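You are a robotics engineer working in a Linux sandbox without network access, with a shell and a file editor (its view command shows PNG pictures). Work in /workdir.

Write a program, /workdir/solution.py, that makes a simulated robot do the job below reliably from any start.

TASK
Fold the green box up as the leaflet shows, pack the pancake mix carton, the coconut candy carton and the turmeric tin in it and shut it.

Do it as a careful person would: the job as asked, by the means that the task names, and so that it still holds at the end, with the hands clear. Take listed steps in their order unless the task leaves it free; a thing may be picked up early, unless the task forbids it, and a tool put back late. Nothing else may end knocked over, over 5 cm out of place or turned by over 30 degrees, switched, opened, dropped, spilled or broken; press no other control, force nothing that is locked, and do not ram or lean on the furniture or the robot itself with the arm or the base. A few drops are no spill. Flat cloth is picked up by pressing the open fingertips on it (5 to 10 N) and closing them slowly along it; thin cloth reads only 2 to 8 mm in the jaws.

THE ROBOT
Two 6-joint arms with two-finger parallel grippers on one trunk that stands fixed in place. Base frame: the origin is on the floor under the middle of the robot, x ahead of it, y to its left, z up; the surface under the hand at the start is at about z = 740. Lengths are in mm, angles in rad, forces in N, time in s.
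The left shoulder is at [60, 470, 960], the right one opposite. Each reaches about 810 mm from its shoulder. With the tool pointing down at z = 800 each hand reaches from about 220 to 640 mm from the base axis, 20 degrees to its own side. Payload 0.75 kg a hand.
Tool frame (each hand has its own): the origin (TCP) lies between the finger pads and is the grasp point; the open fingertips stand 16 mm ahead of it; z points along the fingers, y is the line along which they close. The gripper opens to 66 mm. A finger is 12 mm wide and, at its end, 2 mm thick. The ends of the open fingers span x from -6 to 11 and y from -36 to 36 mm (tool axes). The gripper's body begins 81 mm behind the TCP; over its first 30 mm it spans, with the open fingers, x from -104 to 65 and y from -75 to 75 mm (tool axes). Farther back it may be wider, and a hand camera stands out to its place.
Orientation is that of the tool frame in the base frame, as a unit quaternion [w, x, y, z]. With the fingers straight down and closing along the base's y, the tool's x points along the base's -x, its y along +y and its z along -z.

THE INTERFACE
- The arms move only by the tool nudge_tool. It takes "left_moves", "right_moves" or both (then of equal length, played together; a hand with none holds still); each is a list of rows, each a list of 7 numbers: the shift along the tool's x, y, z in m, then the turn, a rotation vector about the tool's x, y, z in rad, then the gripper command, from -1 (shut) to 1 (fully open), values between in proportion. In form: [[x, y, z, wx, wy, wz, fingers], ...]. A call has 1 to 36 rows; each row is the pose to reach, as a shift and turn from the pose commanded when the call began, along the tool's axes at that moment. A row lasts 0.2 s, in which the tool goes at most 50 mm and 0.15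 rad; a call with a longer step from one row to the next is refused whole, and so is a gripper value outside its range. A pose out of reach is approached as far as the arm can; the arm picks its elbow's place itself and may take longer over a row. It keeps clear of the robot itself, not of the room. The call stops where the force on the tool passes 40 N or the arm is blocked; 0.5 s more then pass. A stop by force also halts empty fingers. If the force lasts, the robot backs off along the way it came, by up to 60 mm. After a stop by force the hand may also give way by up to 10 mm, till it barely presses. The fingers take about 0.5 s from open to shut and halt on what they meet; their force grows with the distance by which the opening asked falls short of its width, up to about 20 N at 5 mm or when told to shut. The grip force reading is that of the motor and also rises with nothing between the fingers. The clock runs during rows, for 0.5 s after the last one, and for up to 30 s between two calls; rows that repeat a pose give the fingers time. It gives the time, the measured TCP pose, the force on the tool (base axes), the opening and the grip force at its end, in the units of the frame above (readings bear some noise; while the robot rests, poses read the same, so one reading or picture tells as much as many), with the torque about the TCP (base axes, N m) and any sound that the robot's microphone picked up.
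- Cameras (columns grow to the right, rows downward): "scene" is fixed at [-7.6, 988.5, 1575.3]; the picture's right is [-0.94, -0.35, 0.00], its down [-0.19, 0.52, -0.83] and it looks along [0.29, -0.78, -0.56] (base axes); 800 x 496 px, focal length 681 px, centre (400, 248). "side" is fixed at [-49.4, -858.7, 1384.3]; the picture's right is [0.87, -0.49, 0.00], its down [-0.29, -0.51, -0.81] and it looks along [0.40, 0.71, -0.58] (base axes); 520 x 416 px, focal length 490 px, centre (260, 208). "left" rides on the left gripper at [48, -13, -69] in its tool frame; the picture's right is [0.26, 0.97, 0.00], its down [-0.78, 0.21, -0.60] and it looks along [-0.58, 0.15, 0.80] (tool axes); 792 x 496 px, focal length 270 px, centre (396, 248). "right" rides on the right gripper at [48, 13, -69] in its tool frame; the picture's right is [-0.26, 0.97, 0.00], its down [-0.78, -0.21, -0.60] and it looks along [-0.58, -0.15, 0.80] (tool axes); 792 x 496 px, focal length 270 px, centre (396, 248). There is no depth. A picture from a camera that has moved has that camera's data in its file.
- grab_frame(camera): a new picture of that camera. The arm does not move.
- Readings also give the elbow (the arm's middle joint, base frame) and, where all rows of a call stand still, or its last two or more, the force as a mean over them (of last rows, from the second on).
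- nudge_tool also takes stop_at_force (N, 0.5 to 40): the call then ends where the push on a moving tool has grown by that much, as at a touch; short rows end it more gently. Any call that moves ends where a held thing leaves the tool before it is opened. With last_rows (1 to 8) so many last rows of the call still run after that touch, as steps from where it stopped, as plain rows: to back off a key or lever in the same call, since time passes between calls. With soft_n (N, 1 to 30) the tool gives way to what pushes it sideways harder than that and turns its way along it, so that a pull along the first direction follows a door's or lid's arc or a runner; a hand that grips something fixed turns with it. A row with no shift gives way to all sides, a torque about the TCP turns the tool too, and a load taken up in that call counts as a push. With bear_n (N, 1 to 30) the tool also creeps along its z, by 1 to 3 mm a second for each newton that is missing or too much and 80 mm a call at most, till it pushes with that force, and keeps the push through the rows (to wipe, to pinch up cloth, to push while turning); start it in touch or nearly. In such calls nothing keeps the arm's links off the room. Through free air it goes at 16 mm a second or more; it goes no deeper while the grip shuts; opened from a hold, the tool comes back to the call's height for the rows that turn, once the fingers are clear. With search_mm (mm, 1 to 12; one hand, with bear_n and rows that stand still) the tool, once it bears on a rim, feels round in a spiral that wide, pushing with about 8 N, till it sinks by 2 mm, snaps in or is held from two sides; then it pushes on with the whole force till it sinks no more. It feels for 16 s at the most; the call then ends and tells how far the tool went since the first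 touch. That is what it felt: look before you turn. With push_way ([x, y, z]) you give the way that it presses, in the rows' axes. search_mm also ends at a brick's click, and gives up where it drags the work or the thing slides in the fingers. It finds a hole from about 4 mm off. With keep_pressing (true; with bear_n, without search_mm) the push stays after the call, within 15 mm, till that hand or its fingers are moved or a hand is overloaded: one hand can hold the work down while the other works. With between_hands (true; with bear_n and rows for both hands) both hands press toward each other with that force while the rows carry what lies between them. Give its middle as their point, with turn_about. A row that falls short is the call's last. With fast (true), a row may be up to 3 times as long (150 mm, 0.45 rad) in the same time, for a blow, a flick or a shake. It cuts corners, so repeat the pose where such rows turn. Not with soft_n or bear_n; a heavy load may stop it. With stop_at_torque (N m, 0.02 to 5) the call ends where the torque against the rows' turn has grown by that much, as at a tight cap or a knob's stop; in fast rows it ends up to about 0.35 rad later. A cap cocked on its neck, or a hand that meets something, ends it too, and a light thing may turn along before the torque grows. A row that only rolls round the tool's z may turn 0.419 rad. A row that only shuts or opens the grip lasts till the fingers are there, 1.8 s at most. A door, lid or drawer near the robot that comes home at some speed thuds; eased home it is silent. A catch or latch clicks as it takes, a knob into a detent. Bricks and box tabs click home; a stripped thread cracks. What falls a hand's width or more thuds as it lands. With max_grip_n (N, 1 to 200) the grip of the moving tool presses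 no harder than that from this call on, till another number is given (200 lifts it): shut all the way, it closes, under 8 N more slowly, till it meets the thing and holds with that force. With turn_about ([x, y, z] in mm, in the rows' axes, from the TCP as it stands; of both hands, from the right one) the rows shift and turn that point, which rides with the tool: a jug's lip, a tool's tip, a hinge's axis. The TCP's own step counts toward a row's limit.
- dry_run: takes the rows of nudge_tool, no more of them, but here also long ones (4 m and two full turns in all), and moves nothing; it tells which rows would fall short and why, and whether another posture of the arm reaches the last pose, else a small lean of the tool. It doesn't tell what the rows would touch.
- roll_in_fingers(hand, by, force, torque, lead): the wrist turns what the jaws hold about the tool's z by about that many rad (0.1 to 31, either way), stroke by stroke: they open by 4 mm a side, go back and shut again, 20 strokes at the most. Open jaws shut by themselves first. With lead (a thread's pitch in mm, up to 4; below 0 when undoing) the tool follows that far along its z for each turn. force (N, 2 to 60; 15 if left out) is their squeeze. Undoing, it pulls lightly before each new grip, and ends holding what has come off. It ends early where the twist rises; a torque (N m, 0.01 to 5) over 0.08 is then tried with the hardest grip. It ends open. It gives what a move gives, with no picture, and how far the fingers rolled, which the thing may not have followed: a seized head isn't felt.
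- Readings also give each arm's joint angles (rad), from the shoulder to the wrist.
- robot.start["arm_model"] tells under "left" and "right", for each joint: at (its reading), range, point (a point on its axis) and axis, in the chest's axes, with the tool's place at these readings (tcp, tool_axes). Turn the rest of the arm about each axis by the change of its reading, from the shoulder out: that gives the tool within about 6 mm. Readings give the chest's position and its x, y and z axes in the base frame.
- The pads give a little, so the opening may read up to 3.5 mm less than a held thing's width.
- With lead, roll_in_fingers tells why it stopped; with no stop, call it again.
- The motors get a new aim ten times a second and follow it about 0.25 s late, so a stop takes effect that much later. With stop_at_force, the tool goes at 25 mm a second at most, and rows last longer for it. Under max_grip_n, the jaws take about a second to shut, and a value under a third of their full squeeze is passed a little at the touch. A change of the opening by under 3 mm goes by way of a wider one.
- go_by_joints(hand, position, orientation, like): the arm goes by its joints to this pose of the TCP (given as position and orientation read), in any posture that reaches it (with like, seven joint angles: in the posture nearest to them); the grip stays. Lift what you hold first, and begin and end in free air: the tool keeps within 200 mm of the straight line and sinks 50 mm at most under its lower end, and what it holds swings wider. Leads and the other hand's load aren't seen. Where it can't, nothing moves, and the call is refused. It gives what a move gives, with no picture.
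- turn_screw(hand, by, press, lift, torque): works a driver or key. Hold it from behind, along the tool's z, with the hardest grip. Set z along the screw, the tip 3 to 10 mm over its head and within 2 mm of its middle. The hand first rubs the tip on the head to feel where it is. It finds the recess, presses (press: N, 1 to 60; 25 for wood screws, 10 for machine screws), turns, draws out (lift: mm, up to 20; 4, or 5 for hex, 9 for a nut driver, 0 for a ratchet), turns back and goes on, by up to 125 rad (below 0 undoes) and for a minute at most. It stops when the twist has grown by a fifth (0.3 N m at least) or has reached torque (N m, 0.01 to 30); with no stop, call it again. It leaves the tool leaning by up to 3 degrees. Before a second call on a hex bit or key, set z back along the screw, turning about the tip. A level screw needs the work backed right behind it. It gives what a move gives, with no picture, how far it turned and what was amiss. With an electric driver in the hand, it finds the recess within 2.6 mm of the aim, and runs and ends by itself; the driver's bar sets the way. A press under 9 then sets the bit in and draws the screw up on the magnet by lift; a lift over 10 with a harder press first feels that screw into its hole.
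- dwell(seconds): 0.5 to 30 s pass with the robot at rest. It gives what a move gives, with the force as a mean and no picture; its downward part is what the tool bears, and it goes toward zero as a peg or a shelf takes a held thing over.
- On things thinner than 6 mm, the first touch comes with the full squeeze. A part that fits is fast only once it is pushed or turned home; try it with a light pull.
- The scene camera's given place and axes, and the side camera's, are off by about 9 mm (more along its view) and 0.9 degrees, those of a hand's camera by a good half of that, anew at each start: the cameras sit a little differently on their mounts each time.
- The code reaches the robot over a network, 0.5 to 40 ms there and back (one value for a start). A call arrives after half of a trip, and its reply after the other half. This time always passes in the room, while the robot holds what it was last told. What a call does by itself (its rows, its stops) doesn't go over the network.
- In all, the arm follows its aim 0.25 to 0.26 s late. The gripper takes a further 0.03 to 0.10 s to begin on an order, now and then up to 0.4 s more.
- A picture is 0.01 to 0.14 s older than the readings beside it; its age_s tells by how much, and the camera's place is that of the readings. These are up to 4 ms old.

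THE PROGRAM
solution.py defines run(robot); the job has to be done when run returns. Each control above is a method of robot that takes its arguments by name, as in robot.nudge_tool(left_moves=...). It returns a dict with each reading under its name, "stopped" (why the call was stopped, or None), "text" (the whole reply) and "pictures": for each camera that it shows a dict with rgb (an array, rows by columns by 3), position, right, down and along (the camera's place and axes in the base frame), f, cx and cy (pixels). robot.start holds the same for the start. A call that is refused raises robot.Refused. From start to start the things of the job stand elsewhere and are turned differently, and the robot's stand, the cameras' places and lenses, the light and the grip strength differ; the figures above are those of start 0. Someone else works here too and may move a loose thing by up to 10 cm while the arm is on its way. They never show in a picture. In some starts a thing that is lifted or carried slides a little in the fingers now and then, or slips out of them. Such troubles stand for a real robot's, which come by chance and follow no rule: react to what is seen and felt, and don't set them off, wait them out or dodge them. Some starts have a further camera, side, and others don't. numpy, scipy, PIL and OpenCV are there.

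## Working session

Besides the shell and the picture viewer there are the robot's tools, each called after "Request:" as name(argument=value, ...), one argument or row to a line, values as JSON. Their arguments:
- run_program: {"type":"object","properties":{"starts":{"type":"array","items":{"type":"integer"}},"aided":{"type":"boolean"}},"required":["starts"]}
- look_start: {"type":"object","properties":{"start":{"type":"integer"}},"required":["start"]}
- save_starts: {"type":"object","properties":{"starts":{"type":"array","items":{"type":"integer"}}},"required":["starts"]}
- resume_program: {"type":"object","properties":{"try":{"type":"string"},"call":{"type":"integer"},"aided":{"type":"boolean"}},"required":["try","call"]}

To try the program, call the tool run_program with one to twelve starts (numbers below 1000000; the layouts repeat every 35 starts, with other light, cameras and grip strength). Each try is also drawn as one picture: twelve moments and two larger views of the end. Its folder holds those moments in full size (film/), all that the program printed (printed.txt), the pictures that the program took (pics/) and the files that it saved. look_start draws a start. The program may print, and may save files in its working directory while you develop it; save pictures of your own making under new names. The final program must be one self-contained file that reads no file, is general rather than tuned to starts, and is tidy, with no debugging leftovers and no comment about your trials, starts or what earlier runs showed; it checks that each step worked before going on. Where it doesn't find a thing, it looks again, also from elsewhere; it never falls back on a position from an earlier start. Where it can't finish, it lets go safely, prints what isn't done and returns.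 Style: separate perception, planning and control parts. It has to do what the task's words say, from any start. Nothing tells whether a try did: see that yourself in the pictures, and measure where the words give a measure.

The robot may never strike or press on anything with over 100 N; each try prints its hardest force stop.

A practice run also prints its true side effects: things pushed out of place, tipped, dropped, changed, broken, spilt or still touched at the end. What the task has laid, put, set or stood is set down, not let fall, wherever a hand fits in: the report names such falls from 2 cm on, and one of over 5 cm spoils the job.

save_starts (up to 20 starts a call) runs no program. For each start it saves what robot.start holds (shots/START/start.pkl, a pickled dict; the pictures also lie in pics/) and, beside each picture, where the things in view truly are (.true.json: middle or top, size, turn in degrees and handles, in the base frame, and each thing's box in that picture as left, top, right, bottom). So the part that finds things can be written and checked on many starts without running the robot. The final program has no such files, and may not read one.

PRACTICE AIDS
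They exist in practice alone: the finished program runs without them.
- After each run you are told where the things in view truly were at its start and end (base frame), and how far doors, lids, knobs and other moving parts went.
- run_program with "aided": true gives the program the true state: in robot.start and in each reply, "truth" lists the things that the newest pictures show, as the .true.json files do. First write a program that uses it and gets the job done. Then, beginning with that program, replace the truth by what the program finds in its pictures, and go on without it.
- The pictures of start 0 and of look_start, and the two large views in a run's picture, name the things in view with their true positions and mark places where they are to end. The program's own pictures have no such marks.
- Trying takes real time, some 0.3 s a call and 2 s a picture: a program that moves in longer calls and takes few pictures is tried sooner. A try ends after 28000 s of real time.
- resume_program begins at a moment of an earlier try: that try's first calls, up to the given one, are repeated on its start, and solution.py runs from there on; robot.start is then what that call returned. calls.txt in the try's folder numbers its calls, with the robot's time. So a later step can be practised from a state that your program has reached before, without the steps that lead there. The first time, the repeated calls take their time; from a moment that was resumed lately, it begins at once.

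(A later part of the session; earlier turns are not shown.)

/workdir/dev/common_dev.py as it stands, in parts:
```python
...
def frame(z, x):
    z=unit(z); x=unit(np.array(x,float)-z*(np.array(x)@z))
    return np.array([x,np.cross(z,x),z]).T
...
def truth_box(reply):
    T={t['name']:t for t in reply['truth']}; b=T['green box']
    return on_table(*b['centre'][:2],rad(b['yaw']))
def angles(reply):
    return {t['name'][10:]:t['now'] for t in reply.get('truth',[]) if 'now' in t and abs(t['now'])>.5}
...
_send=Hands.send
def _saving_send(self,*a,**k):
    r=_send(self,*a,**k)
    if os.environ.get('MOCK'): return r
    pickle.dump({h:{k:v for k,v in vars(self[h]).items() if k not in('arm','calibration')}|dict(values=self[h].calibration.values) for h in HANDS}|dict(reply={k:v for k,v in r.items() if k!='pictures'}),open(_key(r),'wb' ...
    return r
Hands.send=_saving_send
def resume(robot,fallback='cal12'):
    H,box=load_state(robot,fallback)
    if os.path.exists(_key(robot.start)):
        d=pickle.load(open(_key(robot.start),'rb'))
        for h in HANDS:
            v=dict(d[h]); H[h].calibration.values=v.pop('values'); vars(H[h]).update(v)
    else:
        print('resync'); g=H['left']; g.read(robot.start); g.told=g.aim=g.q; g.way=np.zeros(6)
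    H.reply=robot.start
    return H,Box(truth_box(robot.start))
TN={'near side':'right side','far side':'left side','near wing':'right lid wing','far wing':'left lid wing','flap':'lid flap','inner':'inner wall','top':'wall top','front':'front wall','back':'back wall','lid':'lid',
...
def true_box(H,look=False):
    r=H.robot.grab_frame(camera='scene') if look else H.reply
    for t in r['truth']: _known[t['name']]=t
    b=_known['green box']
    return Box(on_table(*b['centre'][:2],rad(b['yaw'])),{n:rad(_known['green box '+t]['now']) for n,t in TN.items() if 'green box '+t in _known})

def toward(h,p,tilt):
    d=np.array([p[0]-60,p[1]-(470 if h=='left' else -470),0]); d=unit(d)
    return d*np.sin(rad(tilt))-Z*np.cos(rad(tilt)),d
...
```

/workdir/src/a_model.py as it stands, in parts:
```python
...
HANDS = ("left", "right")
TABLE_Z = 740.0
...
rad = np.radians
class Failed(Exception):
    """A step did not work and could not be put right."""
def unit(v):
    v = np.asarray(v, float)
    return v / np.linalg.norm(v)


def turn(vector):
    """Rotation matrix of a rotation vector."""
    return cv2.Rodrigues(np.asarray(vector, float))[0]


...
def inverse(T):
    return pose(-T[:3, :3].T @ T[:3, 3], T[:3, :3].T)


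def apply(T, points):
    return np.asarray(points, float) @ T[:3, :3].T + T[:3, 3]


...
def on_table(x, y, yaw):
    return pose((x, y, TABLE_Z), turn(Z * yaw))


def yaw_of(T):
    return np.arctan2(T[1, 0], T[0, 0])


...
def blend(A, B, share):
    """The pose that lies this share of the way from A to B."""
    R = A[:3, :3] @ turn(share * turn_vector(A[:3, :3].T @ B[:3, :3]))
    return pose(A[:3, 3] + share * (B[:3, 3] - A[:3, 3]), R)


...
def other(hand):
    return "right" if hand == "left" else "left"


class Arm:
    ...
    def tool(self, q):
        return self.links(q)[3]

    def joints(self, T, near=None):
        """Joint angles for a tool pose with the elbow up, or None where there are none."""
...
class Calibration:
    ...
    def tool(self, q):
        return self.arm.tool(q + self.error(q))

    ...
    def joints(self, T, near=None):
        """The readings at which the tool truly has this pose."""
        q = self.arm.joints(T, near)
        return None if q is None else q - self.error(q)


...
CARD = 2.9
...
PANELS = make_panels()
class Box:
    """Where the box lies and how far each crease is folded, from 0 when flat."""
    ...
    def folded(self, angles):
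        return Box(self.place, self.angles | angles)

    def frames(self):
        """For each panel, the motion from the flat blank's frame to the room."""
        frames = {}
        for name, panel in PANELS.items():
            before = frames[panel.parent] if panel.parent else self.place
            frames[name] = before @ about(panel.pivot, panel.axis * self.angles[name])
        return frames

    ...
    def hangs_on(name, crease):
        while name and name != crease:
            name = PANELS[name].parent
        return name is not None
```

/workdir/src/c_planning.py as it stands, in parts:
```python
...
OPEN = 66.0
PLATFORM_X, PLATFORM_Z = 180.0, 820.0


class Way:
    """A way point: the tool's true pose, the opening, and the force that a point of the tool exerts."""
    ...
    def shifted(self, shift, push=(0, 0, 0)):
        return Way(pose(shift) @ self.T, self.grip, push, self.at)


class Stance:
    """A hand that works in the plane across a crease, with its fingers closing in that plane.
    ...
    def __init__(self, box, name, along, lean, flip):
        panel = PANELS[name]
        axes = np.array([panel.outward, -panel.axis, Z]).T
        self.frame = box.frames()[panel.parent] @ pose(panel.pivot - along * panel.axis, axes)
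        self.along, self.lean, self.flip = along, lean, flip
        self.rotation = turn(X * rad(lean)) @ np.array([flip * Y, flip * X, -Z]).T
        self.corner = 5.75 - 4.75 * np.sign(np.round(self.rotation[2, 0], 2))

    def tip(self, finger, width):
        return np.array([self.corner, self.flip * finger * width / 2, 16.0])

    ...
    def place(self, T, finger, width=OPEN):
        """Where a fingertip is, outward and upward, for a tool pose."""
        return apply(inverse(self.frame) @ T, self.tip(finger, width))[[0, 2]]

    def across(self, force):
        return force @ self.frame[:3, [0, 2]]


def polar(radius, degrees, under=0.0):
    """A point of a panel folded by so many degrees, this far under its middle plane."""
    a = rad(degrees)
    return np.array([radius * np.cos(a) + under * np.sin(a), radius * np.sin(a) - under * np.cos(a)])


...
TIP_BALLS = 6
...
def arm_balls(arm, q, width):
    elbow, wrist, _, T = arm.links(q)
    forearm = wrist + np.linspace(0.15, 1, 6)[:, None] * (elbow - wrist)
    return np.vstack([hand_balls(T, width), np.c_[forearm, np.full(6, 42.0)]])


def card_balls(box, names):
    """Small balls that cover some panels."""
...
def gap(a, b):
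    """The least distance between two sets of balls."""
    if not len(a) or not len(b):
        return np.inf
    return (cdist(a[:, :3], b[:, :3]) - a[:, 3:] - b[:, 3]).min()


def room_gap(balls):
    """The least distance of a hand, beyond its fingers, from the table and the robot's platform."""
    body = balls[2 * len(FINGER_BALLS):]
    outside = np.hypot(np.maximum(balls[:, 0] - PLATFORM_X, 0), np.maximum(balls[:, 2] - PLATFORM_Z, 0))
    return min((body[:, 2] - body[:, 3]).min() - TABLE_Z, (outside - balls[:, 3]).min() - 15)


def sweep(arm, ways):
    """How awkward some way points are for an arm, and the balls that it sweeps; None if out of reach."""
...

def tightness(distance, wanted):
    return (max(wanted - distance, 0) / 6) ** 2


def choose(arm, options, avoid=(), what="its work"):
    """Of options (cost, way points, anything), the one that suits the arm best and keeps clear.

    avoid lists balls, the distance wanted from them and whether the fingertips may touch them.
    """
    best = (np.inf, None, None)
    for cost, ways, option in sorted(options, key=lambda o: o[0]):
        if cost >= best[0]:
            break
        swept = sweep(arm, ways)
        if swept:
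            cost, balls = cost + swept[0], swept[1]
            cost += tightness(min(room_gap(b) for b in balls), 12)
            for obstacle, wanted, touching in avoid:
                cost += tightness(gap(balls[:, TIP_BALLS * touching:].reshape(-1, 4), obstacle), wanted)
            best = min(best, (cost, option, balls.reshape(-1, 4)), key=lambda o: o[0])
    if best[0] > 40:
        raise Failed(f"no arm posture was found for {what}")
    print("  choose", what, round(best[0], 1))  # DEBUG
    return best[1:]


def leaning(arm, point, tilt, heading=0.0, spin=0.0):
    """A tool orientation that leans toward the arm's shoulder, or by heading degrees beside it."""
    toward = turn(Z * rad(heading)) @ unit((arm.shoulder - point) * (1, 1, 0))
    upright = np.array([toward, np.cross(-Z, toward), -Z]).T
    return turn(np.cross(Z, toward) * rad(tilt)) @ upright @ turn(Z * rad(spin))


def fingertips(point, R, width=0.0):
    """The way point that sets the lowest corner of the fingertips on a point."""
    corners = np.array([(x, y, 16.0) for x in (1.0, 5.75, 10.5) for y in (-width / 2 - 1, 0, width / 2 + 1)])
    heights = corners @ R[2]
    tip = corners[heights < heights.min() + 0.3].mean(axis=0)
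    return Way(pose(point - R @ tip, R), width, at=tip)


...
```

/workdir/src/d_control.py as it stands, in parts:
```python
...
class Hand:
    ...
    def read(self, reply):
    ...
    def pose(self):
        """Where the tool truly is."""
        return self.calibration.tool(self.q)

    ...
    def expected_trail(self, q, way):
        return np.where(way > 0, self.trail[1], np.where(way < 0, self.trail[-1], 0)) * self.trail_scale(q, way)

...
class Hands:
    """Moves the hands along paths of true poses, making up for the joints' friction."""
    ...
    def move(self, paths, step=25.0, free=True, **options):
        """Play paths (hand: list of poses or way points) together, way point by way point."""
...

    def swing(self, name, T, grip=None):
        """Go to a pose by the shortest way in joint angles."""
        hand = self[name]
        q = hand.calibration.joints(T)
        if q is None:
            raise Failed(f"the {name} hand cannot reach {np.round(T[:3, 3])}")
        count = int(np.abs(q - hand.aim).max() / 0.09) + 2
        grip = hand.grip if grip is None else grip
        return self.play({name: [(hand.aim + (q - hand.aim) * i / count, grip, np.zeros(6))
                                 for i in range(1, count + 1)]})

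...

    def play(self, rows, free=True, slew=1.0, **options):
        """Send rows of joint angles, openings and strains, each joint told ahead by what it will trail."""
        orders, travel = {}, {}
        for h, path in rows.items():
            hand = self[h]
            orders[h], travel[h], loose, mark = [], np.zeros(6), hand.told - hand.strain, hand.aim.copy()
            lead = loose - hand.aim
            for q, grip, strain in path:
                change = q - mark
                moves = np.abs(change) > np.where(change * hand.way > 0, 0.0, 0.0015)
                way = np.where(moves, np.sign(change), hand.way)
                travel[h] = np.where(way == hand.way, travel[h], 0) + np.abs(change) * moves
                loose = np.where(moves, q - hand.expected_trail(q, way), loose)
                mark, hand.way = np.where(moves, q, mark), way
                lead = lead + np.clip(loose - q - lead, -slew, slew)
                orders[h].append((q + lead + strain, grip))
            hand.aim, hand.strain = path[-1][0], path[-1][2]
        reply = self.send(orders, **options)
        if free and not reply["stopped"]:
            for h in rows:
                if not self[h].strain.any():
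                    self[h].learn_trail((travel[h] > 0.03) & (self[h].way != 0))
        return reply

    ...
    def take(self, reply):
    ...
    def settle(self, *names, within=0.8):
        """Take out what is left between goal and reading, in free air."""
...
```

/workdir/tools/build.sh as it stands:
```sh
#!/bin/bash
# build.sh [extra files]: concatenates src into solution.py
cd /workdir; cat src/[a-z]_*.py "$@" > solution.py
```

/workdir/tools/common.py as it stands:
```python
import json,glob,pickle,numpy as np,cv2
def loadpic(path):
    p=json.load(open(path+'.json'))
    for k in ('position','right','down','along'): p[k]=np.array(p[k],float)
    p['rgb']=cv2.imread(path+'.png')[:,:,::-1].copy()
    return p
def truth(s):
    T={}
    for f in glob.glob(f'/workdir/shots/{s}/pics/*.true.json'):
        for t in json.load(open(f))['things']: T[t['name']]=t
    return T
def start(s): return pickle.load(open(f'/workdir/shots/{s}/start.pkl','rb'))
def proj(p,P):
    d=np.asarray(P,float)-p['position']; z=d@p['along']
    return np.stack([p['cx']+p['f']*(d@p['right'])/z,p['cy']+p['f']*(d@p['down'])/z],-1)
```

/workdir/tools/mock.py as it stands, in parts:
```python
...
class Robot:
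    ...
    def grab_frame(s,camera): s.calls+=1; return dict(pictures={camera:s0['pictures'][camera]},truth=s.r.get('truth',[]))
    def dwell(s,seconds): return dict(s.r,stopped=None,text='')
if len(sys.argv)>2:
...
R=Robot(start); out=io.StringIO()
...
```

Request:
resume_program(
  try="runs/007_start12",
  call=32,
  aided=true,
)

```text
start 12: the program ran to its end; ended at 171 s after 101 calls; force stops 0; side effects: kit box is still touched; picture: runs/022_start12/film.png
truly, at the start (base frame, mm): green box middle [459.0, 78.0, 741.0], turned -175.0 degrees; pancake mix carton middle [408.0, -432.0, 752.0], turned -172.0 degrees; green box inside top [459.0, 76.0, 743.0], turned -175.0 degrees; coconut candy carton middle [631.0, 349.0, 750.0], turned -27.0 degrees; turmeric tin middle [300.0, 374.0, 751.0], turned -114.0 degrees; green box right back ear middle [353.0, -55.0, 741.0], turned to 0.0 degrees (shut 90.0, open 0.0); green box right lid wing middle [374.0, -176.0, 741.0], turned to 0.0 degrees (shut 90.0, open 0.0); green box back wall middle [470.0, -45.0, 741.0], turned to -0.0 degrees (shut 90.0, open 0.0); green box right front ear middle [330.0, 189.0, 741.0], turned to -0.0 degrees (shut 90.0, open 0.0); green box right side middle [341.0, 67.0, 741.0], turned to 0.0 degrees (shut 90.0, open 0.0); green box lid middle [481.0, -162.0, 741.0], turned to 0.0 degrees (shut 90.0, open 0.0); green box inner wall middle [441.0, 260.0, 741.0], turned to -0.0 degrees (shut 90.0, open 0.0); green box wall top middle [444.0, 230.0, 741.0], turned to -0.0 degrees (shut 90.0, open 0.0); green box front wall middle [447.0, 201.0, 741.0], turned to -0.0 degrees (shut 90.0, open 0.0); green box lid flap middle [492.0, -275.0,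 741.0], turned to 0.0 degrees (shut 90.0, open 0.0); green box left back ear middle [588.0, -33.0, 741.0], turned to 0.0 degrees (shut 90.0, open 0.0)
truly, at the end (base frame, mm): green box middle [456.0, 84.0, 741.0], turned -173.0 degrees; pancake mix carton middle [408.0, -432.0, 752.0], turned -172.0 degrees; green box inside top [457.0, 82.0, 743.0], turned -173.0 degrees; coconut candy carton middle [631.0, 349.0, 750.0], turned -27.0 degrees; turmeric tin middle [300.0, 374.0, 751.0], turned -114.0 degrees; green box right side middle [339.0, 69.0, 742.0], turned to 1.2 degrees (shut 90.0, open 0.0); green box back wall middle [472.0, -39.0, 742.0], turned to 0.2 degrees (shut 90.0, open 0.0); green box right front ear middle [324.0, 190.0, 742.0], turned to 0.1 degrees (shut 90.0, open 0.0); green box left side middle [574.0, 98.0, 742.0], turned to 0.1 degrees (shut 90.0, open 0.0); green box left back ear middle [589.0, -23.0, 742.0], turned to 0.1 degrees (shut 90.0, open 0.0); green box right back ear middle [355.0, -53.0, 742.0], turned to 0.4 degrees (shut 90.0, open 0.0); green box front wall middle [441.0, 206.0, 742.0], turned to 0.1 degrees (shut 90.0, open 0.0); green box wall top middle [437.0, 235.0, 742.0], turned to -0.0 degrees (shut 90.0, open 0.0); green box left front ear middle [558.0, 220.0, 742.0], turned to 0.0 degrees (shut 90.0, open 0.0); green box lid middle [487.0, -156.0, 742.0], turned to -0.2 degrees (shut 90.0, open 0.0); green box inner wall middle [434.0, 265.0, 742.0], turned to -0.0 degrees (shut 90.0, open 0.0)
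truly, parts that move: green box right back ear turns from 90 (shut) to 0 (open) degrees: 0 at the start, 0 to 0.5 on the way, 0.4 at the end; green box right lid wing turns from 90 (shut) to 0 (open) degrees: 0 at the start, 0 to 0.2 on the way, 0.2 at the end; green box back wall turns from 90 (shut) to 0 (open) degrees: -0 at the start, -0 to 0.7 on the way, 0.2 at the end; green box right front ear turns from 90 (shut) to 0 (open) degrees: -0 at the start, -0 to 0.1 on the way, 0.1 at the end; green box right side turns from 90 (shut) to 0 (open) degrees: 0 at the start, 0 to 2.1 on the way, 1.2 at the end; green box lid turns from 90 (shut) to 0 (open) degrees: 0 at the start, -0.2 to 0 on the way, -0.2 at the end; green box inner wall turns from 90 (shut) to 0 (open) degrees: -0 at the start, -0 to -0 on the way, -0 at the end; green box wall top turns from 90 (shut) to 0 (open) degrees: -0 at the start, -0 to -0 on the way, -0 at the end
t_wrist_force: [12.7, -2.9, -5.6]
left_moment: [-0.01, -0.05, 0.05]
left_grip_width: 66.1
left_gripper_force: 0.3
left_joint angles: [0.358, 0.951, 0.0, 1.154, 0.819, 0.958, 1.653]
left_elbow: [321.1, 37
off tip [57.  43.8] r,u 59.5 40.9 F [-4.  1.] ang -0.0 [-2.5  3.8]
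  choose near side 0.0
  choose holding the card down 5.8
== near side -10 -1 -6 pin at [-110.   60.    1.]
pin [-0.1 -1.  27.1] 20.2
-- near side bear 4 -6
air tip [64.3 16.8] r,u 64.6 13.9 F [ 0. -2.] ang 1.3 [0. 0.]
down tip [59.7  1.4] r,u 59.7 -2.8 F [1. 2.] ang 1.3 [0. 0.]
edge tip [52.7  1.5] r,u 52.7 -2.5 F [1. 1.] ang 1.3 [0. 0.]
4 tip [27.4 17.7] r,u 27.7 14.2 F [2. 1.] ang 1.3 [0. 0.]
10 tip [ 7.5 31.3] r,u 8.1 28.3 F [0. 0.] ang 1.3 [0. 0.]
t: 144.6
left_position: [387.0, 85.2, 792.5]
left_orientation: [-0.009, 0.649, 0.754, 0.102]
left_wrist_force: [-0.8, 2.6, 0.3]
left_moment: [-0.04, -0.07, -0.01]
left_grip_width: 66.1
left_gripper_force: 0.1
left_joint angles: [0.942, 0.777, 0.0, 1.293, -0.213, 1.145, -0.382]
left_elbow: [208.1, 26
off tip [57.6 18.2] r,u 58.0 14.0 F [-3. -1.] ang 1.3 [0. 0.]
-- near side strain 7 -6
air tip [60.9  7.9] r,u 61.2 5.1 F [-1. -1.] ang 1.3 [-0.1 -1. ]
down tip [57.7 -0.1] r,u 57.8 -2.8 F [ 9. 23.] ang 1.3 [-0.1 -1. ]
edge tip [57.6  0.3] r,u 57.7 -2.4 F [16. 24.] ang 1.3 [-0.1 -1. ]
ease tip [55.1  0.4] r,u 55.0 -2.2 F [12. 19.] ang 1.3 [0. 0.]
ease tip [54.9  0.3] r,u 54.9 -2.3 F [11. 18.] ang 1.3 [0. 0.]
1 tip [54.6  0.4] r,u 54.5 -2.2 F [10. 14.] ang 1.3 [0. 0.]
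3 tip [50.9  0.4] r,u 50.9 -2.1 F [7. 3.] ang 1.2 [0. 0.]
5 tip [51.   0.4] r,u 50.9 -2.1 F [6. 3.] ang 1.2 [0. 0.]
7 tip [51.   0.4] r,u 50.9 -2.1 F [5. 4.] ang 1.2 [0. 0.]
9 tip [50.9  0.4] r,u 51.0 -2.1 F [ 7. -1.] ang 1.2 [-0.1 -1. ]
off tip [58.3 17.9] r,u 58.8 15.1 F [-2. -2.] ang 1.4 [-0.1 -1. ]
-- near side strain 11 -6
air tip [59.3  8.4] r,u 59.4 5.5 F [ 0. -2.] ang 1.4 [0. 0.]
down tip [58.2  0.5] r,u 58.1 -2.9 F [ 6. 17.] ang 1.4 [0. 0.]
edge tip [53.8  0.5] r,u 53.7 -2.8 F [12. 17.] ang 1.4 [0. 0.]
ease tip [51.6  0.4] r,u 51.6 -2.8 F [10. 15.] ang 1.4 [0. 0.]
ease tip [51.2  0.3] r,u 51.2 -2.9 F [10. 15.] ang 1.4 [0. 0.]
1 tip [50.9  0.2] r,u 50.8 -3.0 F [9. 9.] ang 1.4 [0. 0.]
3 tip [50.9  0.3] r,u 50.8 -2.9 F [10.  5.] ang 1.4 [0. 0.]
5 tip [50.7  0.3] r,u 50.6 -2.9 F [9. 5.] ang 1.4 [0. 0.]
7 tip [50.7  0.3] r,u 50.7 -2.9 F [7. 0.] ang 1.4 [0. 0.]
9 tip [50.6  0.3] r,u 50.6 -2.9 F [ 8. -2.] ang 1.4 [0. 0.]
off tip [59.2 18.7] r,u 59.5 15.5 F [-2. -2.] ang 1.2 [0. 0.]
```

```bash
cd /workdir; head -52 runs/022_start12/printed.txt | cut -c1-150
```

```text
resync
  choose far side 3.5
  choose holding the card down 3.0
== far side -40 -1 -6 pin at [-160.  -30.    1.]
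pin [-0.8  0.2 22.4] 19.1
-- far side strain 7 -6
air tip [61.4  5.3] r,u 61.4 3.8 F [-2.  1.] ang 0.0 [0. 0.]
down tip [59.   1.5] r,u 59.0 -1.4 F [ 5. 13.] ang 0.0 [0. 0.]
edge tip [56.5  1.5] r,u 56.5 -1.5 F [13. 11.] ang 0.0 [0. 0.]
ease tip [55.3  1.5] r,u 55.3 -1.4 F [10.  9.] ang 0.0 [0. 0.]
ease tip [55.   1.4] r,u 55.0 -1.6 F [8. 7.] ang 0.0 [0. 0.]
1 tip [54.9  1.4] r,u 54.9 -1.5 F [6. 6.] ang 0.0 [0. 0.]
3 tip [54.3  1.4] r,u 54.3 -1.5 F [7. 7.] ang 0.0 [0. 0.]
5 tip [53.   1.6] r,u 53.0 -1.3 F [10.  4.] ang 0.0 [0. 0.]
7 tip [52.4  1.6] r,u 52.4 -1.4 F [15.  0.] ang 0.0 [0. 0.]
9 tip [52.4  1.7] r,u 53.4 -1.3 F [15. -1.] ang 0.1 [-1.   0.1]
off tip [62.1 29.1] r,u 64.2 25.2 F [ 1. -2.] ang 0.8 [-1.7  1.7]
-- far side strain 11 -6
air tip [61.4  7. ] r,u 61.5 4.7 F [-1.  0.] ang 0.8 [0. 0.]
down tip [59.4  1.5] r,u 59.3 -2.2 F [-1. 16.] ang 0.8 [0. 0.]
edge tip [56.7  1.6] r,u 56.7 -2.1 F [14. 13.] ang 0.8 [0. 0.]
ease tip [55.6  1.8] r,u 55.6 -1.9 F [11. 10.] ang 0.8 [0. 0.]
ease tip [54.   1.9] r,u 54.0 -1.9 F [5. 4.] ang 0.9 [0. 0.]
1 tip [53.9  1.8] r,u 53.9 -1.9 F [11.  7.] ang 0.8 [0. 0.]
3 tip [53.8  1.7] r,u 53.7 -1.9 F [14.  4.] ang 0.8 [0.1 1. ]
5 tip [53.   1.6] r,u 52.9 -2.1 F [20.  0.] ang 0.9 [0.1 1. ]
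7 tip [52.7  1.7] r,u 53.6 -2.1 F [14.  0.] ang 0.9 [-0.9  1.1]
9 tip [52.3  1.6] r,u 53.1 -2.2 F [14. -2.] ang 0.9 [-0.9  1.1]
off tip [65.9 30.9] r,u 67.1 27.0 F [-1. -2.] ang 0.8 [-0.8  2.1]
-- far side bear 4 -6
air tip [62.1 11.4] r,u 62.3 9.1 F [ 5. -2.] ang 0.8 [0. 0.]
down tip [58.2  1.4] r,u 58.1 -2.2 F [-2. 12.] ang 0.8 [0. 0.]
edge tip [57.3  1.6] r,u 57.3 -2.0 F [13. 11.] ang 0.8 [0. 0.]
4 tip [52.8  1.5] r,u 52.8 -2.0 F [ 9. -0.] ang 0.8 [0. 0.]
10 tip [50.9  6.6] r,u 52.6 -2.2 F [12. -5.] ang 6.5 [-1.6  2.7]
18 tip [50.2 11.7] r,u 53.4 -1.5 F [11. -5.] ang 11.1 [-2.5  3.8]
30 tip [49.2 21.7] r,u 54.7 5.6 F [12. -6.] ang 14.2 [-2.5  3.8]
t: 109.2
left_position: [560.6, 155.1, 778.8]
left_orientation: [0.263, 0.725, -0.601, 0.209]
left_wrist_force: [12.7, -2.9, -5.6]
left_moment: [-0.01, -0.05, 0.05]
left_grip_width: 66.1
left_gripper_force: 0.3
left_joint angles: [0.358, 0.951, 0.0, 1.154, 0.819, 0.958, 1.653]
left_elbow: [321.1, 37
off tip [57.  43.8] r,u 59.5 40.9 F [-4.  1.] ang -0.0 [-2.5  3.8]
  choose near side 0.0
  choose holding the card down 5.8
== near side -10 -1 -6 pin at [-110.   60.    1.]
pin [-0.1 -1.  27.1] 20.2
-- near side bear 4 -6
```

```bash
cd /workdir; cat tools/layout.py; python3 tools/layout.py 2>&1 | head -40; ls tmp; grep -n -i "bear\|crept\|press" runs/022_start12/printed.txt | head
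```

```text
import sys; sys.path.insert(0,'/workdir/src'); sys.path.insert(0,'/workdir/tools')
from common import *
S=5.0
xs=np.arange(1000,50,-S); ys=np.arange(750,-750,-S)
X,Y=np.meshgrid(xs,ys,indexing='ij'); P=np.stack([X,Y,0*X+740],-1)
tiles=[]
for s in range(35):
    d=start(s); best=np.zeros(X.shape+(3,),np.uint8); sc=np.full(X.shape,-9.)
    for c,p in d['pictures'].items():
        uv=proj(p,P).astype(np.float32); im=cv2.remap(p['rgb'],uv[...,0],uv[...,1],cv2.INTER_LINEAR)
        f=im.astype(float)+3; ok=((P-p['position'])@p['along']>0)&(im.sum(-1)>0)
        v=np.where(np.log(f[...,1]/f[...,2])>.45,3,np.where((np.log(f[...,1]/f[...,0])>.2)&(f[...,1]>50),2,f.sum(-1)/800))*ok
        m=v>sc; best[m]=im[m]; sc[m]=v[m]
    t=best[:,:,::-1].copy()
    for x in (200,400,600): cv2.line(t,(0,int((1000-x)/S)),(300,int((1000-x)/S)),(255,0,0),1)
    cv2.putText(t,str(s),(3,15),0,.5,(0,0,255),2); tiles.append(t)
    L=truth(s).get('leaflet')
    if L: print(s,L)
tiles.append(0*tiles[0])
cv2.imwrite('tmp/a.png',np.vstack([np.hstack(tiles[i*6:i*6+6]) for i in range(6)]))
9 {'name': 'leaflet', 'centre': [650.0, 23.0, 873.0], 'size': [420.0, 193.0, 265.0], 'yaw': -94.0, 'tilt': 0, 'foot_top_z': [740.0, 1005.0], 'box': [0, 124, 378, 496]}
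a.png
b.png
cal12.pkl
st
state_cal12.pkl
state_e4.pkl
30:-- far side bear 4 -6
52:-- near side bear 4 -6
```

View /workdir/tmp/a.png

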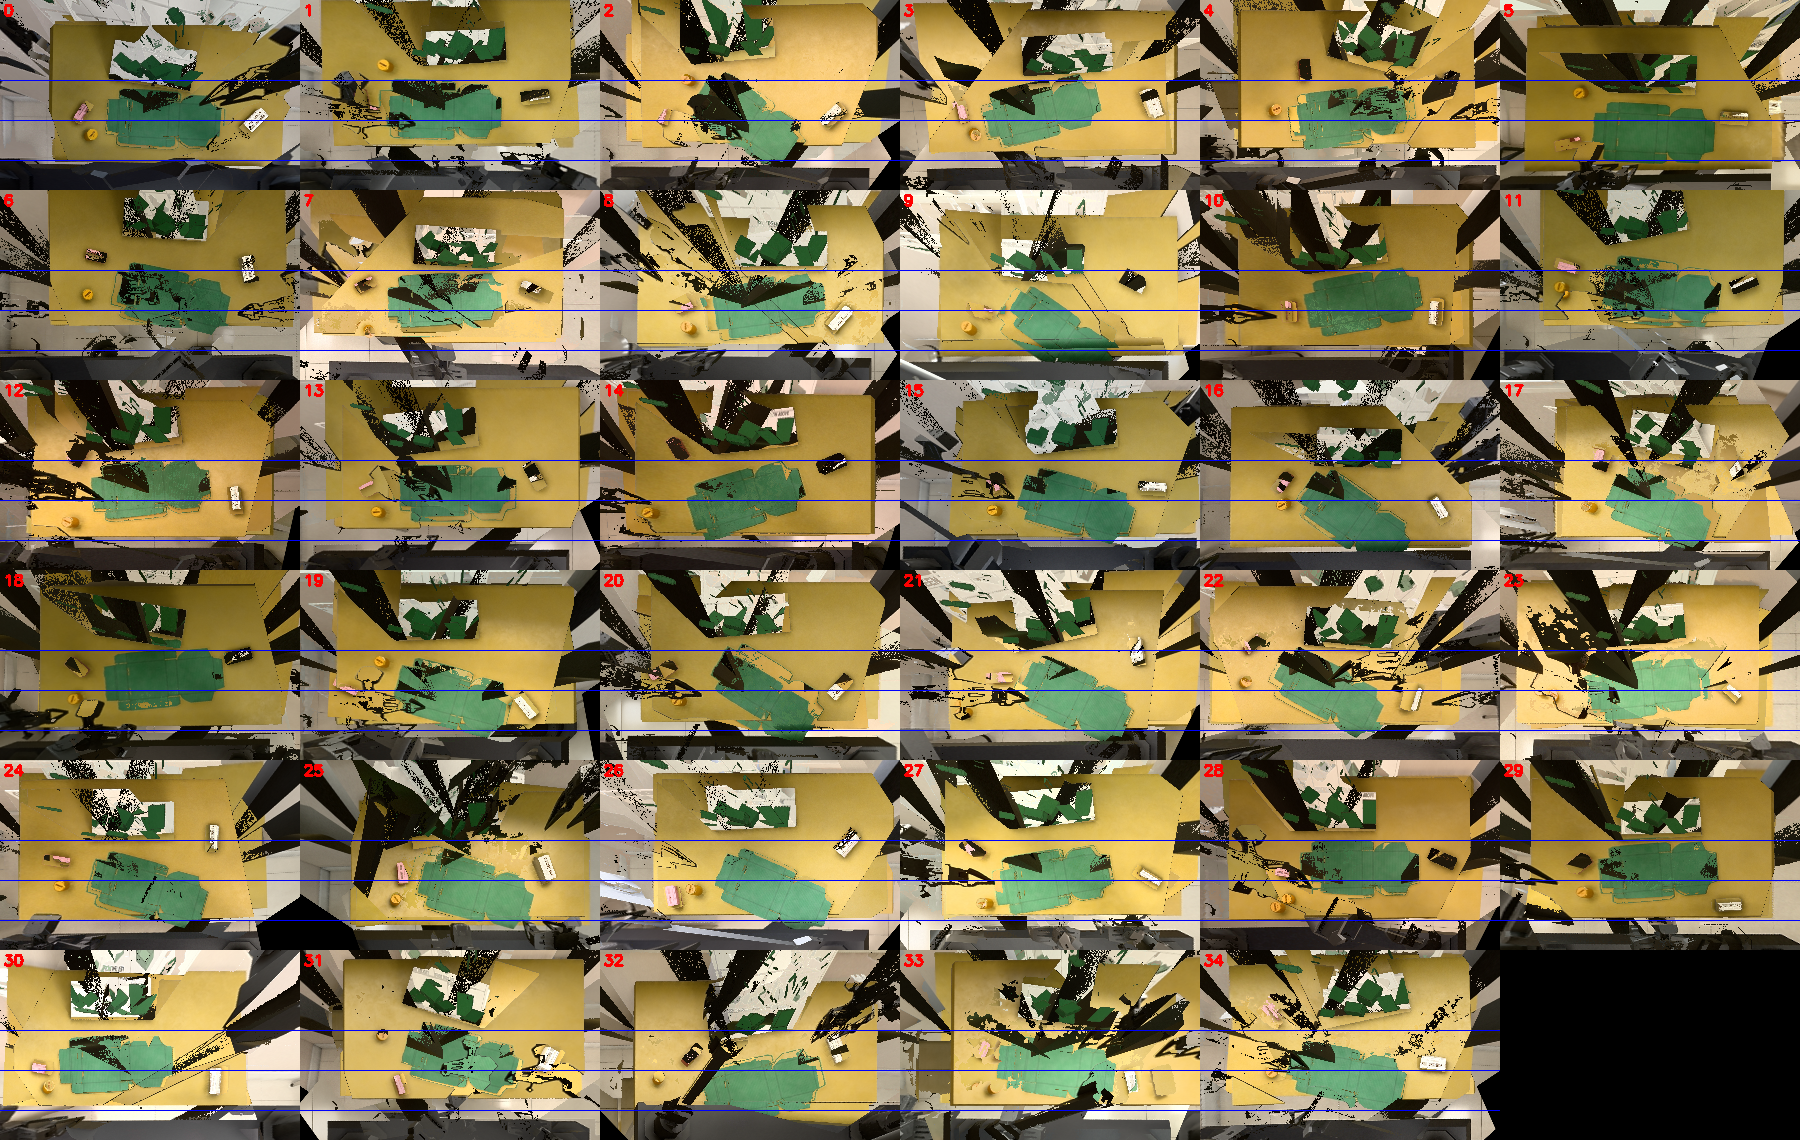

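```bash
cd /workdir; python3 - <<'EOF'
import re
p='src/c_planning.py'; s=open(p).read()
i=s.index('def tightness')
s=s[:i]+'''def tightness(distance, wanted):
    return (max(wanted - distance, 0) / 6) ** 2


def rank(arm, options, avoid=(), count=1):
    """The options (cost, way points, anything) that suit the arm best and keep clear, with cost and swept balls.

    avoid lists balls, the distance wanted from them and whether the fingertips may touch them.
    """
    best = []
    for cost, ways, option in sorted(options, key=lambda o: o[0]):
        limit = best[-1][0] if len(best) == count else 40.0
        if cost >= limit:
            break
        swept = sweep(arm, ways)
        if swept and cost + swept[0] < limit:
            cost, balls = cost + swept[0], swept[1]
            cost += tightness(min(room_gap(b) for b in balls), 12)
            for obstacle, wanted, touching in avoid:
                if cost < limit:
                    cost += tightness(gap(balls[:, TIP_BALLS * touching:].reshape(-1, 4), obstacle), wanted)
            if cost < limit:
                best = sorted(best + [(cost, option, balls.reshape(-1, 4))], key=lambda o: o[0])[:count]
    return best


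def best_of(plans, what):
    """Of plans (cost, ...), the cheapest, without its cost."""
    if not plans:
        raise Failed(f"no arm posture was found for {what}")
    plan = min(plans, key=lambda p: p[0])
    print("  plan", what, round(plan[0], 1))  # DEBUG
    return plan[1:]


def plan_route(arm, start, end, width, obstacles):
    """Joint angles that lead from start to end around some balls, and the least distance on the way."""
    def distance(q):
        balls = arm_balls(arm, q, width)
        return min(gap(balls, obstacles), room_gap(balls) + 10, (balls[:, 2] - balls[:, 3]).min() - TABLE_Z - 12)

    def aside(q, rise, back):
        T = arm.tool(q)
        return arm.joints(pose(rise * Z + back * unit((arm.shoulder - T[:3, 3]) * (1, 1, 0))) @ T, q)

    wanted = min(28.0, distance(start) - 1, distance(end) - 1)
    best = (-np.inf, None)
    for rise, back in sorted(product((0, 45, 90, 150, 220), (0, 50, 110, 190)), key=sum):
        corners = [start, aside(start, rise, back), aside(end, rise, back), end]
        corners = [q for q in corners if q is not None]
        path = [a + (b - a) * share for a, b in zip(corners, corners[1:]) if np.abs(b - a).max() > 1e-4
                for share in np.linspace(0, 1, int(np.abs((b - a) / ROW_TURNS).max()) + 2)[1:]] or [end]
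        least = min(map(distance, path))
        if least >= wanted:
            return path, np.inf
        best = max(best, (least, path), key=lambda b: b[0])
    return best[::-1]


def leaning(arm, point, tilt, heading=0.0, spin=0.0):
    """A tool orientation that leans toward the arm's shoulder, or by heading degrees beside it."""
    toward = turn(Z * rad(heading)) @ unit((arm.shoulder - point) * (1, 1, 0))
    upright = np.array([toward, np.cross(-Z, toward), -Z]).T
    return turn(np.cross(Z, toward) * rad(tilt)) @ upright @ turn(Z * rad(spin))


def fingertips(point, R, width=0.0):
    """The way point that sets the lowest corner of the fingertips on a point."""
    corners = np.array([(x, y, 16.0) for x in (1.0, 5.75, 10.5) for y in (-width / 2 - 1, 0, width / 2 + 1)])
    heights = corners @ R[2]
    tip = corners[heights < heights.min() + 0.3].mean(axis=0)
    return Way(pose(point - R @ tip, R), width, at=tip)


def pin_options(arm, spots, shift=(0, 0, 0)):
    """Ways in which the shut fingertips may press on one of the spots (cost, point), and drag it by a shift."""
    options = []
    for (cost, point), tilt, heading, spin in product(spots, (10, 20, 30, 40, 48), (-50, -25, 0, 25, 50), (0, 90, -90)):
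        way = fingertips(point, leaning(arm, point, tilt, heading, spin))
        ways = [way, way.shifted(shift)] if np.any(shift) else [way]
        options.append((cost + (tilt / 30) ** 2 + abs(heading) / 60 + abs(spin) / 200, ways, way))
    return options


LENGTH = {"near side": 53.4, "far side": 53.4, "near wing": 42.0, "far wing": 42.0, "flap": 44.5, "inner": 51.0}


def family(name):
    return [n for n in PANELS if Box.hangs_on(n, name)]


def standing_balls(box, without=()):
    """Balls on the panels that do not lie flat."""
    return card_balls(box, [n for n, T in box.frames().items() if T[2, 2] < 0.95 and n not in without])


def raising_ways(stance, length, angle, tilt):
    """From under a panel's free edge, which stands at some degrees, till the panel is past half way up."""
    under = max(polar(length, angle)[1], 0) * np.array([-np.sin(rad(tilt)), np.cos(rad(tilt))])
    if angle > 46:
        under *= 22 / under[1]
    ways = [stance.way(stance.OUTER, *(polar(length, a, CARD / 2) - under), tilt, push=(-7, 0))
            for a in np.arange(angle, 46, 8)]
    corner = polar(length, max(angle, 50), CARD / 2)
    return ways + [stance.way(stance.OUTER, *(corner - under - (0, 3)), tilt, push=(-5, 0))]


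def over_ways(stance, length, angles, tilt, push=True):
    """The fingertip pushes a panel over through some angles."""
    return [stance.way(stance.OUTER, *polar(0.71 * length, a, CARD / 2), tilt, 50.0, push * polar(4 + a / 25, a + 90))
            for a in angles]


def plan_fold(arms, box, name, obstacles):
    """Which hand folds a panel over, its stance and tilt, and how the other holds the panel's parent down."""
    length, standing = LENGTH[name], standing_balls(box, family(name))
    moving = np.vstack([card_balls(box.folded({name: rad(a)}), family(name)) for a in (45, 90, 130, 165)])
    plans = []
    for worker in HANDS:
        options = []
        for along, lean, flip in product((-50, -25, 0, 25, 50), range(-40, 41, 10), (1, -1)):
            stance, tilt = Stance(box, name, along, lean, flip), -6
            ways = [stance.way(stance.OUTER, length + 8, up, tilt) for up in (-CARD / 2, 60)]
            ways += over_ways(stance, length, (90, 160), tilt)
            options.append((abs(abs(lean) - 10) / 20 + abs(along) / 60, ways, stance))
        for cost, stance, swept in rank(arms[worker], options, [(standing, 8, 0), (obstacles, 15, 0)], 5):
            spots = [((v / 50) ** 2 + (out + 100) ** 2 / 900, apply(stance.frame, (out, v, CARD / 2)))
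                     for out in (-85, -105, -125) for v in range(-120, 121, 30) if abs(v + stance.along) < 80]
            avoid = [(swept, 25, 0), (moving, 10, 0), (standing, 10, 0), (obstacles, 15, 0)]
            for more, pin, _ in rank(arms[other(worker)], pin_options(arms[other(worker)], spots), avoid):
                plans.append((cost + more, worker, stance, pin))
    return best_of(plans, "the " + name)
'''
s=s.replace("PLATFORM_X, PLATFORM_Z = 180.0, 820.0\n","PLATFORM_X, PLATFORM_Z = 180.0, 820.0\nROW_TURNS = np.array([0.07, 0.07, 0.08, 0.12, 0.12, 0.13])\n")
s=s.replace("self.along, self.lean, self.flip = along, lean, flip","self.name, self.along, self.lean, self.flip = name, along, lean, flip")
s=s.replace('''    def tip(self, finger, width):''','''    def on(self, box):
        """The same stance where the box now lies."""
        return Stance(box, self.name, self.along, self.lean, self.flip)

    def tip(self, finger, width):''')
open(p,'w').write(s)

p='src/d_control.py'; s=open(p).read()
i=s.index('    def swing('); j=s.index('    def play(')
s=s[:i]+'''    def balls(self, name):
        return arm_balls(self[name].arm, self[name].q, self[name].grip)

    def go(self, name, way, obstacles):
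        """Go to a way point through free air, around some balls and the other arm."""
        hand = self[name]
        way = way if isinstance(way, Way) else Way(way)
        grip = hand.grip if way.grip is None else way.grip
        q = hand.calibration.joints(way.T)
        if q is None:
            raise Failed(f"the {name} hand cannot reach {np.round(way.T[:3, 3])}")
        path, least = plan_route(hand.arm, hand.aim, q, max(grip, hand.grip),
                                 np.vstack([obstacles, self.balls(other(name))]))
        if least < 4:
            raise Failed(f"the {name} hand has no free way to {np.round(way.T[:3, 3])}")
        return self.play({name: [(q, grip, np.zeros(6)) for q in path]})

    def regain(self, name):
        """Send a hand to its goal outright, in free air, after the robot has shifted its aim by itself."""
        hand = self[name]
        hand.told = hand.aim - hand.expected_trail(hand.aim, hand.way)
        T = hand.arm.tool(hand.told)
        self.take(self.robot.go_by_joints(
            hand=name, position=T[:3, 3].tolist(), like=np.insert(hand.told, 2, 0).tolist(),
            orientation=Rotation.from_matrix(T[:3, :3]).as_quat()[[3, 0, 1, 2]].tolist()))

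'''+s[j:]
open(p,'w').write(s)
EOF
cat > src/e_job.py <<'EOF'


# =====================================================================================
# CONTROL: the job
# =====================================================================================

class Job:
    def __init__(self, robot):
        self.hands = Hands(robot)
        self.arms = {h: self.hands[h].arm for h in HANDS}
        self.box = None
        self.fixed = np.zeros((0, 4))

    def angle(self, name):
        return np.degrees(self.box.angles[name])

    def go(self, name, way):
        self.hands.go(name, way, np.vstack([self.fixed, standing_balls(self.box)]))

    def park(self, name):
        point = np.array([330.0, 380.0 * self.arms[name].side, 900.0])
        self.go(name, Way(pose(point, leaning(self.arms[name], point, 0)), OPEN))

    def press(self, ways, force):
        """Bring hands down on way points till each bears with about this force."""
        hands = self.hands
        for h, way in ways.items():
            self.go(h, way.shifted(35 * Z))
        push = dict.fromkeys(ways, 0.6 * force)
        hands.move({h: [w.shifted(8 * Z)] for h, w in ways.items()})
        hands.move({h: [w, w.shifted(0 * Z, -Z * push[h] / 2), w.shifted(0 * Z, -Z * push[h])]
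                    for h, w in ways.items()}, step=6, free=False)
        for _ in range(4):
            off = [h for h in ways if abs(hands[h].force[2] - force) > 3]
            if not off:
                break
            for h in off:
                push[h] += np.clip(0.8 * (force - hands[h].force[2]), -6, 8)
            hands.move({h: [ways[h].shifted(0 * Z, -Z * push[h])] for h in off}, free=False)
        print("press", {h: (hands[h].force, round(push[h], 1)) for h in ways})  # DEBUG
        return push

    def let_up(self, *names):
        goals = {h: self.hands[h].goal for h in names}
        self.hands.move({h: [T, pose(10 * Z) @ T, pose(45 * Z) @ T] for h, T in goals.items()}, step=12, free=False)

    def drag(self, place):
        """Slide the blank to a place with a hand at each end of its floor."""
        plans, spots = {}, {"left": (0, -140, CARD), "right": (0, 170, CARD)}
        for h, spot in spots.items():
            start, end = apply(self.box.place, spot), apply(place, spot)
            options = pin_options(self.arms[h], [(0, start)], end - start)
            plans[h] = best_of(rank(self.arms[h], options, [(self.fixed, 15, 0)]), "sliding the blank")[0]
        push = self.press(plans, 13)
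        places = [blend(self.box.place, place, share) for share in np.linspace(0.125, 1, 8)]
        self.hands.move({h: [plans[h].shifted(apply(T, spot) - apply(self.box.place, spot), -Z * push[h]) for T in places]
                         for h, spot in spots.items()}, step=8, free=False)
        print("dragged", [self.hands[h].force for h in HANDS])  # DEBUG
        self.let_up(*HANDS)
        self.locate()

    def lift_edge(self, worker, stance, tilt, top):
        """Push a fingertip against a flat panel's free edge and take it up along its arc."""
        hands, hand, length = self.hands, self.hands[worker], LENGTH[stance.name]
        finger = stance.OUTER
        hands.move({worker: [stance.way(finger, length + 7, 7, tilt)]})
        hands.settle(worker)
        for depth in range(0, 9, 2):
            hands.move({worker: [stance.way(finger, length + 4, -depth, tilt, push=(0, -3))]}, step=4, free=False)
            if hand.force[2] > 6:
                break
        self.report("down", worker, stance)  # DEBUG
        level = stance.place(hand.pose, finger)[1]
        inward = hand.arm.tool(hand.told)[:3, :3].T @ stance.frame[:3, [0, 2]] @ polar(-1, 8)
        ways = [stance.way(finger, length + 3, level - depth * share, tilt, push=(0, -3 * share))
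                for share in np.linspace(1, 0, 5)]
        ways += [stance.way(finger, *(polar(length, a) + (3, level)), tilt) for a in np.linspace(0, 1, 28) ** 1.6 * top]
        hands.move({worker: ways}, free=False, slew=0.003, bear_n=4, push_way=inward.tolist())
        self.report("lifted", worker, stance)  # DEBUG
        print(hands.reply["text"].split("right_elbow")[-1][:400])  # DEBUG
        hands.move({worker: [stance.way(finger, length + 18, polar(length, top)[1] + 5, tilt)]}, step=10, free=False)
        self.report("off", worker, stance)  # DEBUG
        hands.regain(worker)
        self.report("regained", worker, stance)  # DEBUG
        print(np.round((hand.q - hand.told) * 1000), np.round((hand.q - hand.aim) * 1000))  # DEBUG

    def push_over(self, worker, stance, tilt, final, hold):
        """Fold a panel whose free edge is off the table over to some degrees, and hold it there."""
        hands, hand, length = self.hands, self.hands[worker], LENGTH[stance.name]
        finger, angle = stance.OUTER, self.angle(stance.name)
        ways = raising_ways(stance, length, angle, tilt)
        start = ways[0].shifted(stance.frame[:3, 0] * 8)
        hands.move({worker: [start.shifted(Z * 12), start]}, step=12)
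        hands.move({worker: ways}, step=5, free=False)
        self.report("raised", worker, stance)  # DEBUG
        ways = over_ways(stance, length, np.linspace(max(90, angle + 10), final, 6), tilt)
        hands.move({worker: ways}, step=6, free=False)
        last, extra = ways[-1], np.zeros(2)
        for _ in range(4):
            self.report("over", worker, stance)  # DEBUG
            miss = stance.place(last.T, finger, last.grip) - stance.place(hand.pose, finger, last.grip)
            if np.linalg.norm(miss) < 2 or np.linalg.norm(hand.force) > 27:
                break
            extra += miss.clip(-4, 4)
            hands.move({worker: [last.shifted(stance.frame[:3, [0, 2]] @ extra, last.push)]}, free=False)
        hands.take(hands.robot.dwell(seconds=hold))
        self.report("held", worker, stance)  # DEBUG
        ways = [stance.way(finger, *polar(0.71 * length, a, 6), tilt, 50.0) for a in np.linspace(final - 15, 100, 3)]
        ways += [stance.way(finger, 22, up, tilt, 50.0) for up in (0.8 * length, length + 25)]
        hands.move({worker: ways}, step=12, free=False)
        self.report("done", worker, stance)  # DEBUG

    def fold_over(self, name, finals):
        """Crease a panel so far over that it springs back to about upright."""
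        worker, stance, pin = plan_fold(self.arms, self.box, name, self.fixed)
        tilt, length = -6, LENGTH[name]
        print("==", name, worker, stance.along, stance.lean, stance.flip, "pin", np.round(apply(inverse(stance.frame) @ pin.T, pin.at)), np.round(pin.T[:3, 2], 2))  # DEBUG
        self.park(other(worker))
        self.go(worker, stance.way(stance.OUTER, length + 8, 45, tilt))
        self.press({other(worker): pin}, 22)
        for _ in range(5):
            self.locate()
            if self.angle(name) > 6:
                break
            self.lift_edge(worker, stance.on(self.box), tilt, 42)
        else:
            raise Failed(f"the {name} could not be lifted off the table")
        for final, hold in finals:
            self.push_over(worker, stance.on(self.box), tilt, final, hold)
            self.locate()
        self.let_up(other(worker))
EOF
python3 - <<'EOF'
p='/workdir/dev/common_dev.py'; s=open(p).read()
i=s.index('def toward(h,p,tilt)')
s=s[:i]+'''
def dev_locate(self,*a,**k):
    self.box=true_box(self.hands,True)
Job.locate=dev_locate
def dev_report(self,t,h,S):
    H=self.hands; hand=H[h]; b=true_box(H); a=b.angles[S.name]; S2=S.on(b); p=S2.place(hand.pose,1,hand.width)
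    sh=apply(inverse(S.frame)@S2.frame,[0,0,0])
    print(t,'tip',np.round(p,1),'r,u %.1f %.1f'%(p@(np.cos(a),np.sin(a)),p@(-np.sin(a),np.cos(a))),'F',np.round(S.across(hand.force)),'ang %.1f'%np.degrees(a),np.round(sh[:2]))
Job.report=dev_report
def job(robot):
    H,box=resume(robot)
    J=Job.__new__(Job); J.hands=H; J.arms={h:H[h].arm for h in HANDS}; J.fixed=np.zeros((0,4)); J.locate(); return J
def state(J): print('STATE',np.round(J.box.place[:2,3]),round(np.degrees(yaw_of(J.box.place))),{n:round(np.degrees(a)) for n,a in J.box.angles.items() if abs(a)>.03})
'''
s=s.replace('''    return H,Box(truth_box(robot.start))''','''    return H,None''')
s=s.replace('''def _saving_send(self,*a,**k):
    r=_send(self,*a,**k)
    if os.environ.get('MOCK'): return r
    pickle.dump(''','''def _saving_send(self,*a,**k):
    return _save(self,_send(self,*a,**k))
def _save(self,r):
    if os.environ.get('MOCK'): return r
    pickle.dump(''')
open(p,'w').write(s)
p='/workdir/tools/mock.py'; s=open(p).read()
s=s.replace("    def dwell(","    def go_by_joints(s,**k): return dict(s.r,stopped=None,text='')\n    def dwell(")
open(p,'w').write(s)
EOF
cat > dev/e10.py <<'EOF'
def run(robot):
    J=job(robot)
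    J.drag(on_table(425,40,np.pi)); state(J)
    if os.environ.get('MOCK'):
        Job.locate=lambda s:None; J.box=Box(on_table(425,40,np.pi),{'far side':.3,'near side':.3}); J.lift_edge('left',Stance(J.box,'near side',0,10,-1),-6,42)
    J.fold_over('far side',[(125,25),(158,4)]); state(J)
    J.fold_over('near side',[(158,10)]); state(J)
EOF
tools/build.sh dev/common_dev.py dev/e10.py; time N=40 python3 tools/mock.py | cut -c1-150
```

```text
  plan sliding the blank 0.1
press {'left': (array([ 1.3, -0.2,  0.1]), np.float64(39.8)), 'right': (array([-0.4,  0.2, -0.9]), np.float64(39.8))}
dragged [array([ 1.3, -0.2,  0.1]), array([-0.4,  0.2, -0.9])]
STATE [459.  78.] -175 {}
down tip [ 94.7 -12.6] r,u 94.7 -12.6 F [-1.  0.] ang 0.0 [-34. -30.]
lifted tip [76.2 43.3] r,u 76.2 43.3 F [-1.  0.] ang 0.0 [-34. -30.]

off tip [106.3  56.3] r,u 106.3 56.3 F [-1.  0.] ang 0.0 [-34. -30.]
regained tip [106.3  56.3] r,u 106.3 56.3 F [-1.  0.] ang 0.0 [-34. -30.]
[ 0. -0. -0.  0.  0.  0.] [  2. -38.   9. -13.   4.  11.]
  plan the far side 6.3
== far side left 50 -40 -1 pin [-105.  -30.    1.] [ 0.28  0.42 -0.87]
press {'right': (array([-0.4,  0.2, -0.9]), np.float64(45.2))}
raised tip [-3.2 41.8] r,u -3.2 41.8 F [1. 0.] ang 0.0 [29. 46.]
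over tip [-66.   37.5] r,u -66.0 37.5 F [1. 0.] ang 0.0 [29. 46.]
over tip [-65.7  11. ] r,u -65.7 11.0 F [1. 0.] ang 0.0 [29. 46.]
over tip [-61.5  14.7] r,u -61.5 14.7 F [1. 0.] ang 0.0 [29. 46.]
over tip [-57.4  18.6] r,u -57.4 18.6 F [1. 0.] ang 0.0 [29. 46.]
held tip [-53.4  22.4] r,u -53.4 22.4 F [1. 0.] ang 0.0 [29. 46.]
done tip [ -6.  104.2] r,u -6.0 104.2 F [1. 0.] ang 0.0 [29. 46.]
raised tip [-3.2 41.8] r,u -3.2 41.8 F [1. 0.] ang 0.0 [29. 46.]
over tip [-84.9  -7.2] r,u -84.9 -7.2 F [1. 0.] ang 0.0 [29. 46.]
over tip [-77.9  -2.2] r,u -77.9 -2.2 F [1. 0.] ang 0.0 [29. 46.]
over tip [-73.7   1.8] r,u -73.7 1.8 F [1. 0.] ang 0.0 [29. 46.]
over tip [-69.7   5.5] r,u -69.7 5.5 F [1. 0.] ang 0.0 [29. 46.]
held tip [-60.   33.3] r,u -60.0 33.3 F [1. 0.] ang 0.0 [29. 46.]
done tip [ -6.1 104. ] r,u -6.1 104.0 F [1. 0.] ang 0.0 [29. 46.]
STATE [425.  40.] 180 {'near side': 17, 'far side': 17}
  plan the near side 3.9
== near side right 0 -20 -1 pin [-125.  -30.    1.] [-0.04 -0.5  -0.87]
press {'left': (array([ 1.3, -0.2,  0.1]), np.float64(45.2))}
raised tip [68.5 25.6] r,u 68.5 25.6 F [ 0. -1.] ang 0.0 [-34. -30.]
over tip [ 9.  -0.5] r,u 9.0 -0.5 F [ 0. -1.] ang 0.0 [-34. -30.]
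over tip [5.  3.2] r,u 5.0 3.2 F [ 0. -1.] ang 0.0 [-34. -30.]
over tip [ 0.4 16.8] r,u 0.4 16.8 F [ 0. -1.] ang 0.0 [-34. -30.]
over tip [ 1.8 13. ] r,u 1.8 13.0 F [ 0. -1.] ang 0.0 [-34. -30.]
held tip [ 3.  15.6] r,u 3.0 15.6 F [ 0. -1.] ang 0.0 [-34. -30.]
done tip [58.4 88.9] r,u 58.4 88.9 F [ 0. -1.] ang 0.0 [-34. -30.]
STATE [425.  40.] 180 {'near side': 17, 'far side': 17}

mock time 110 calls 68
real	0m3.998s
user	0m4.022s
sys	0m0.078s
```

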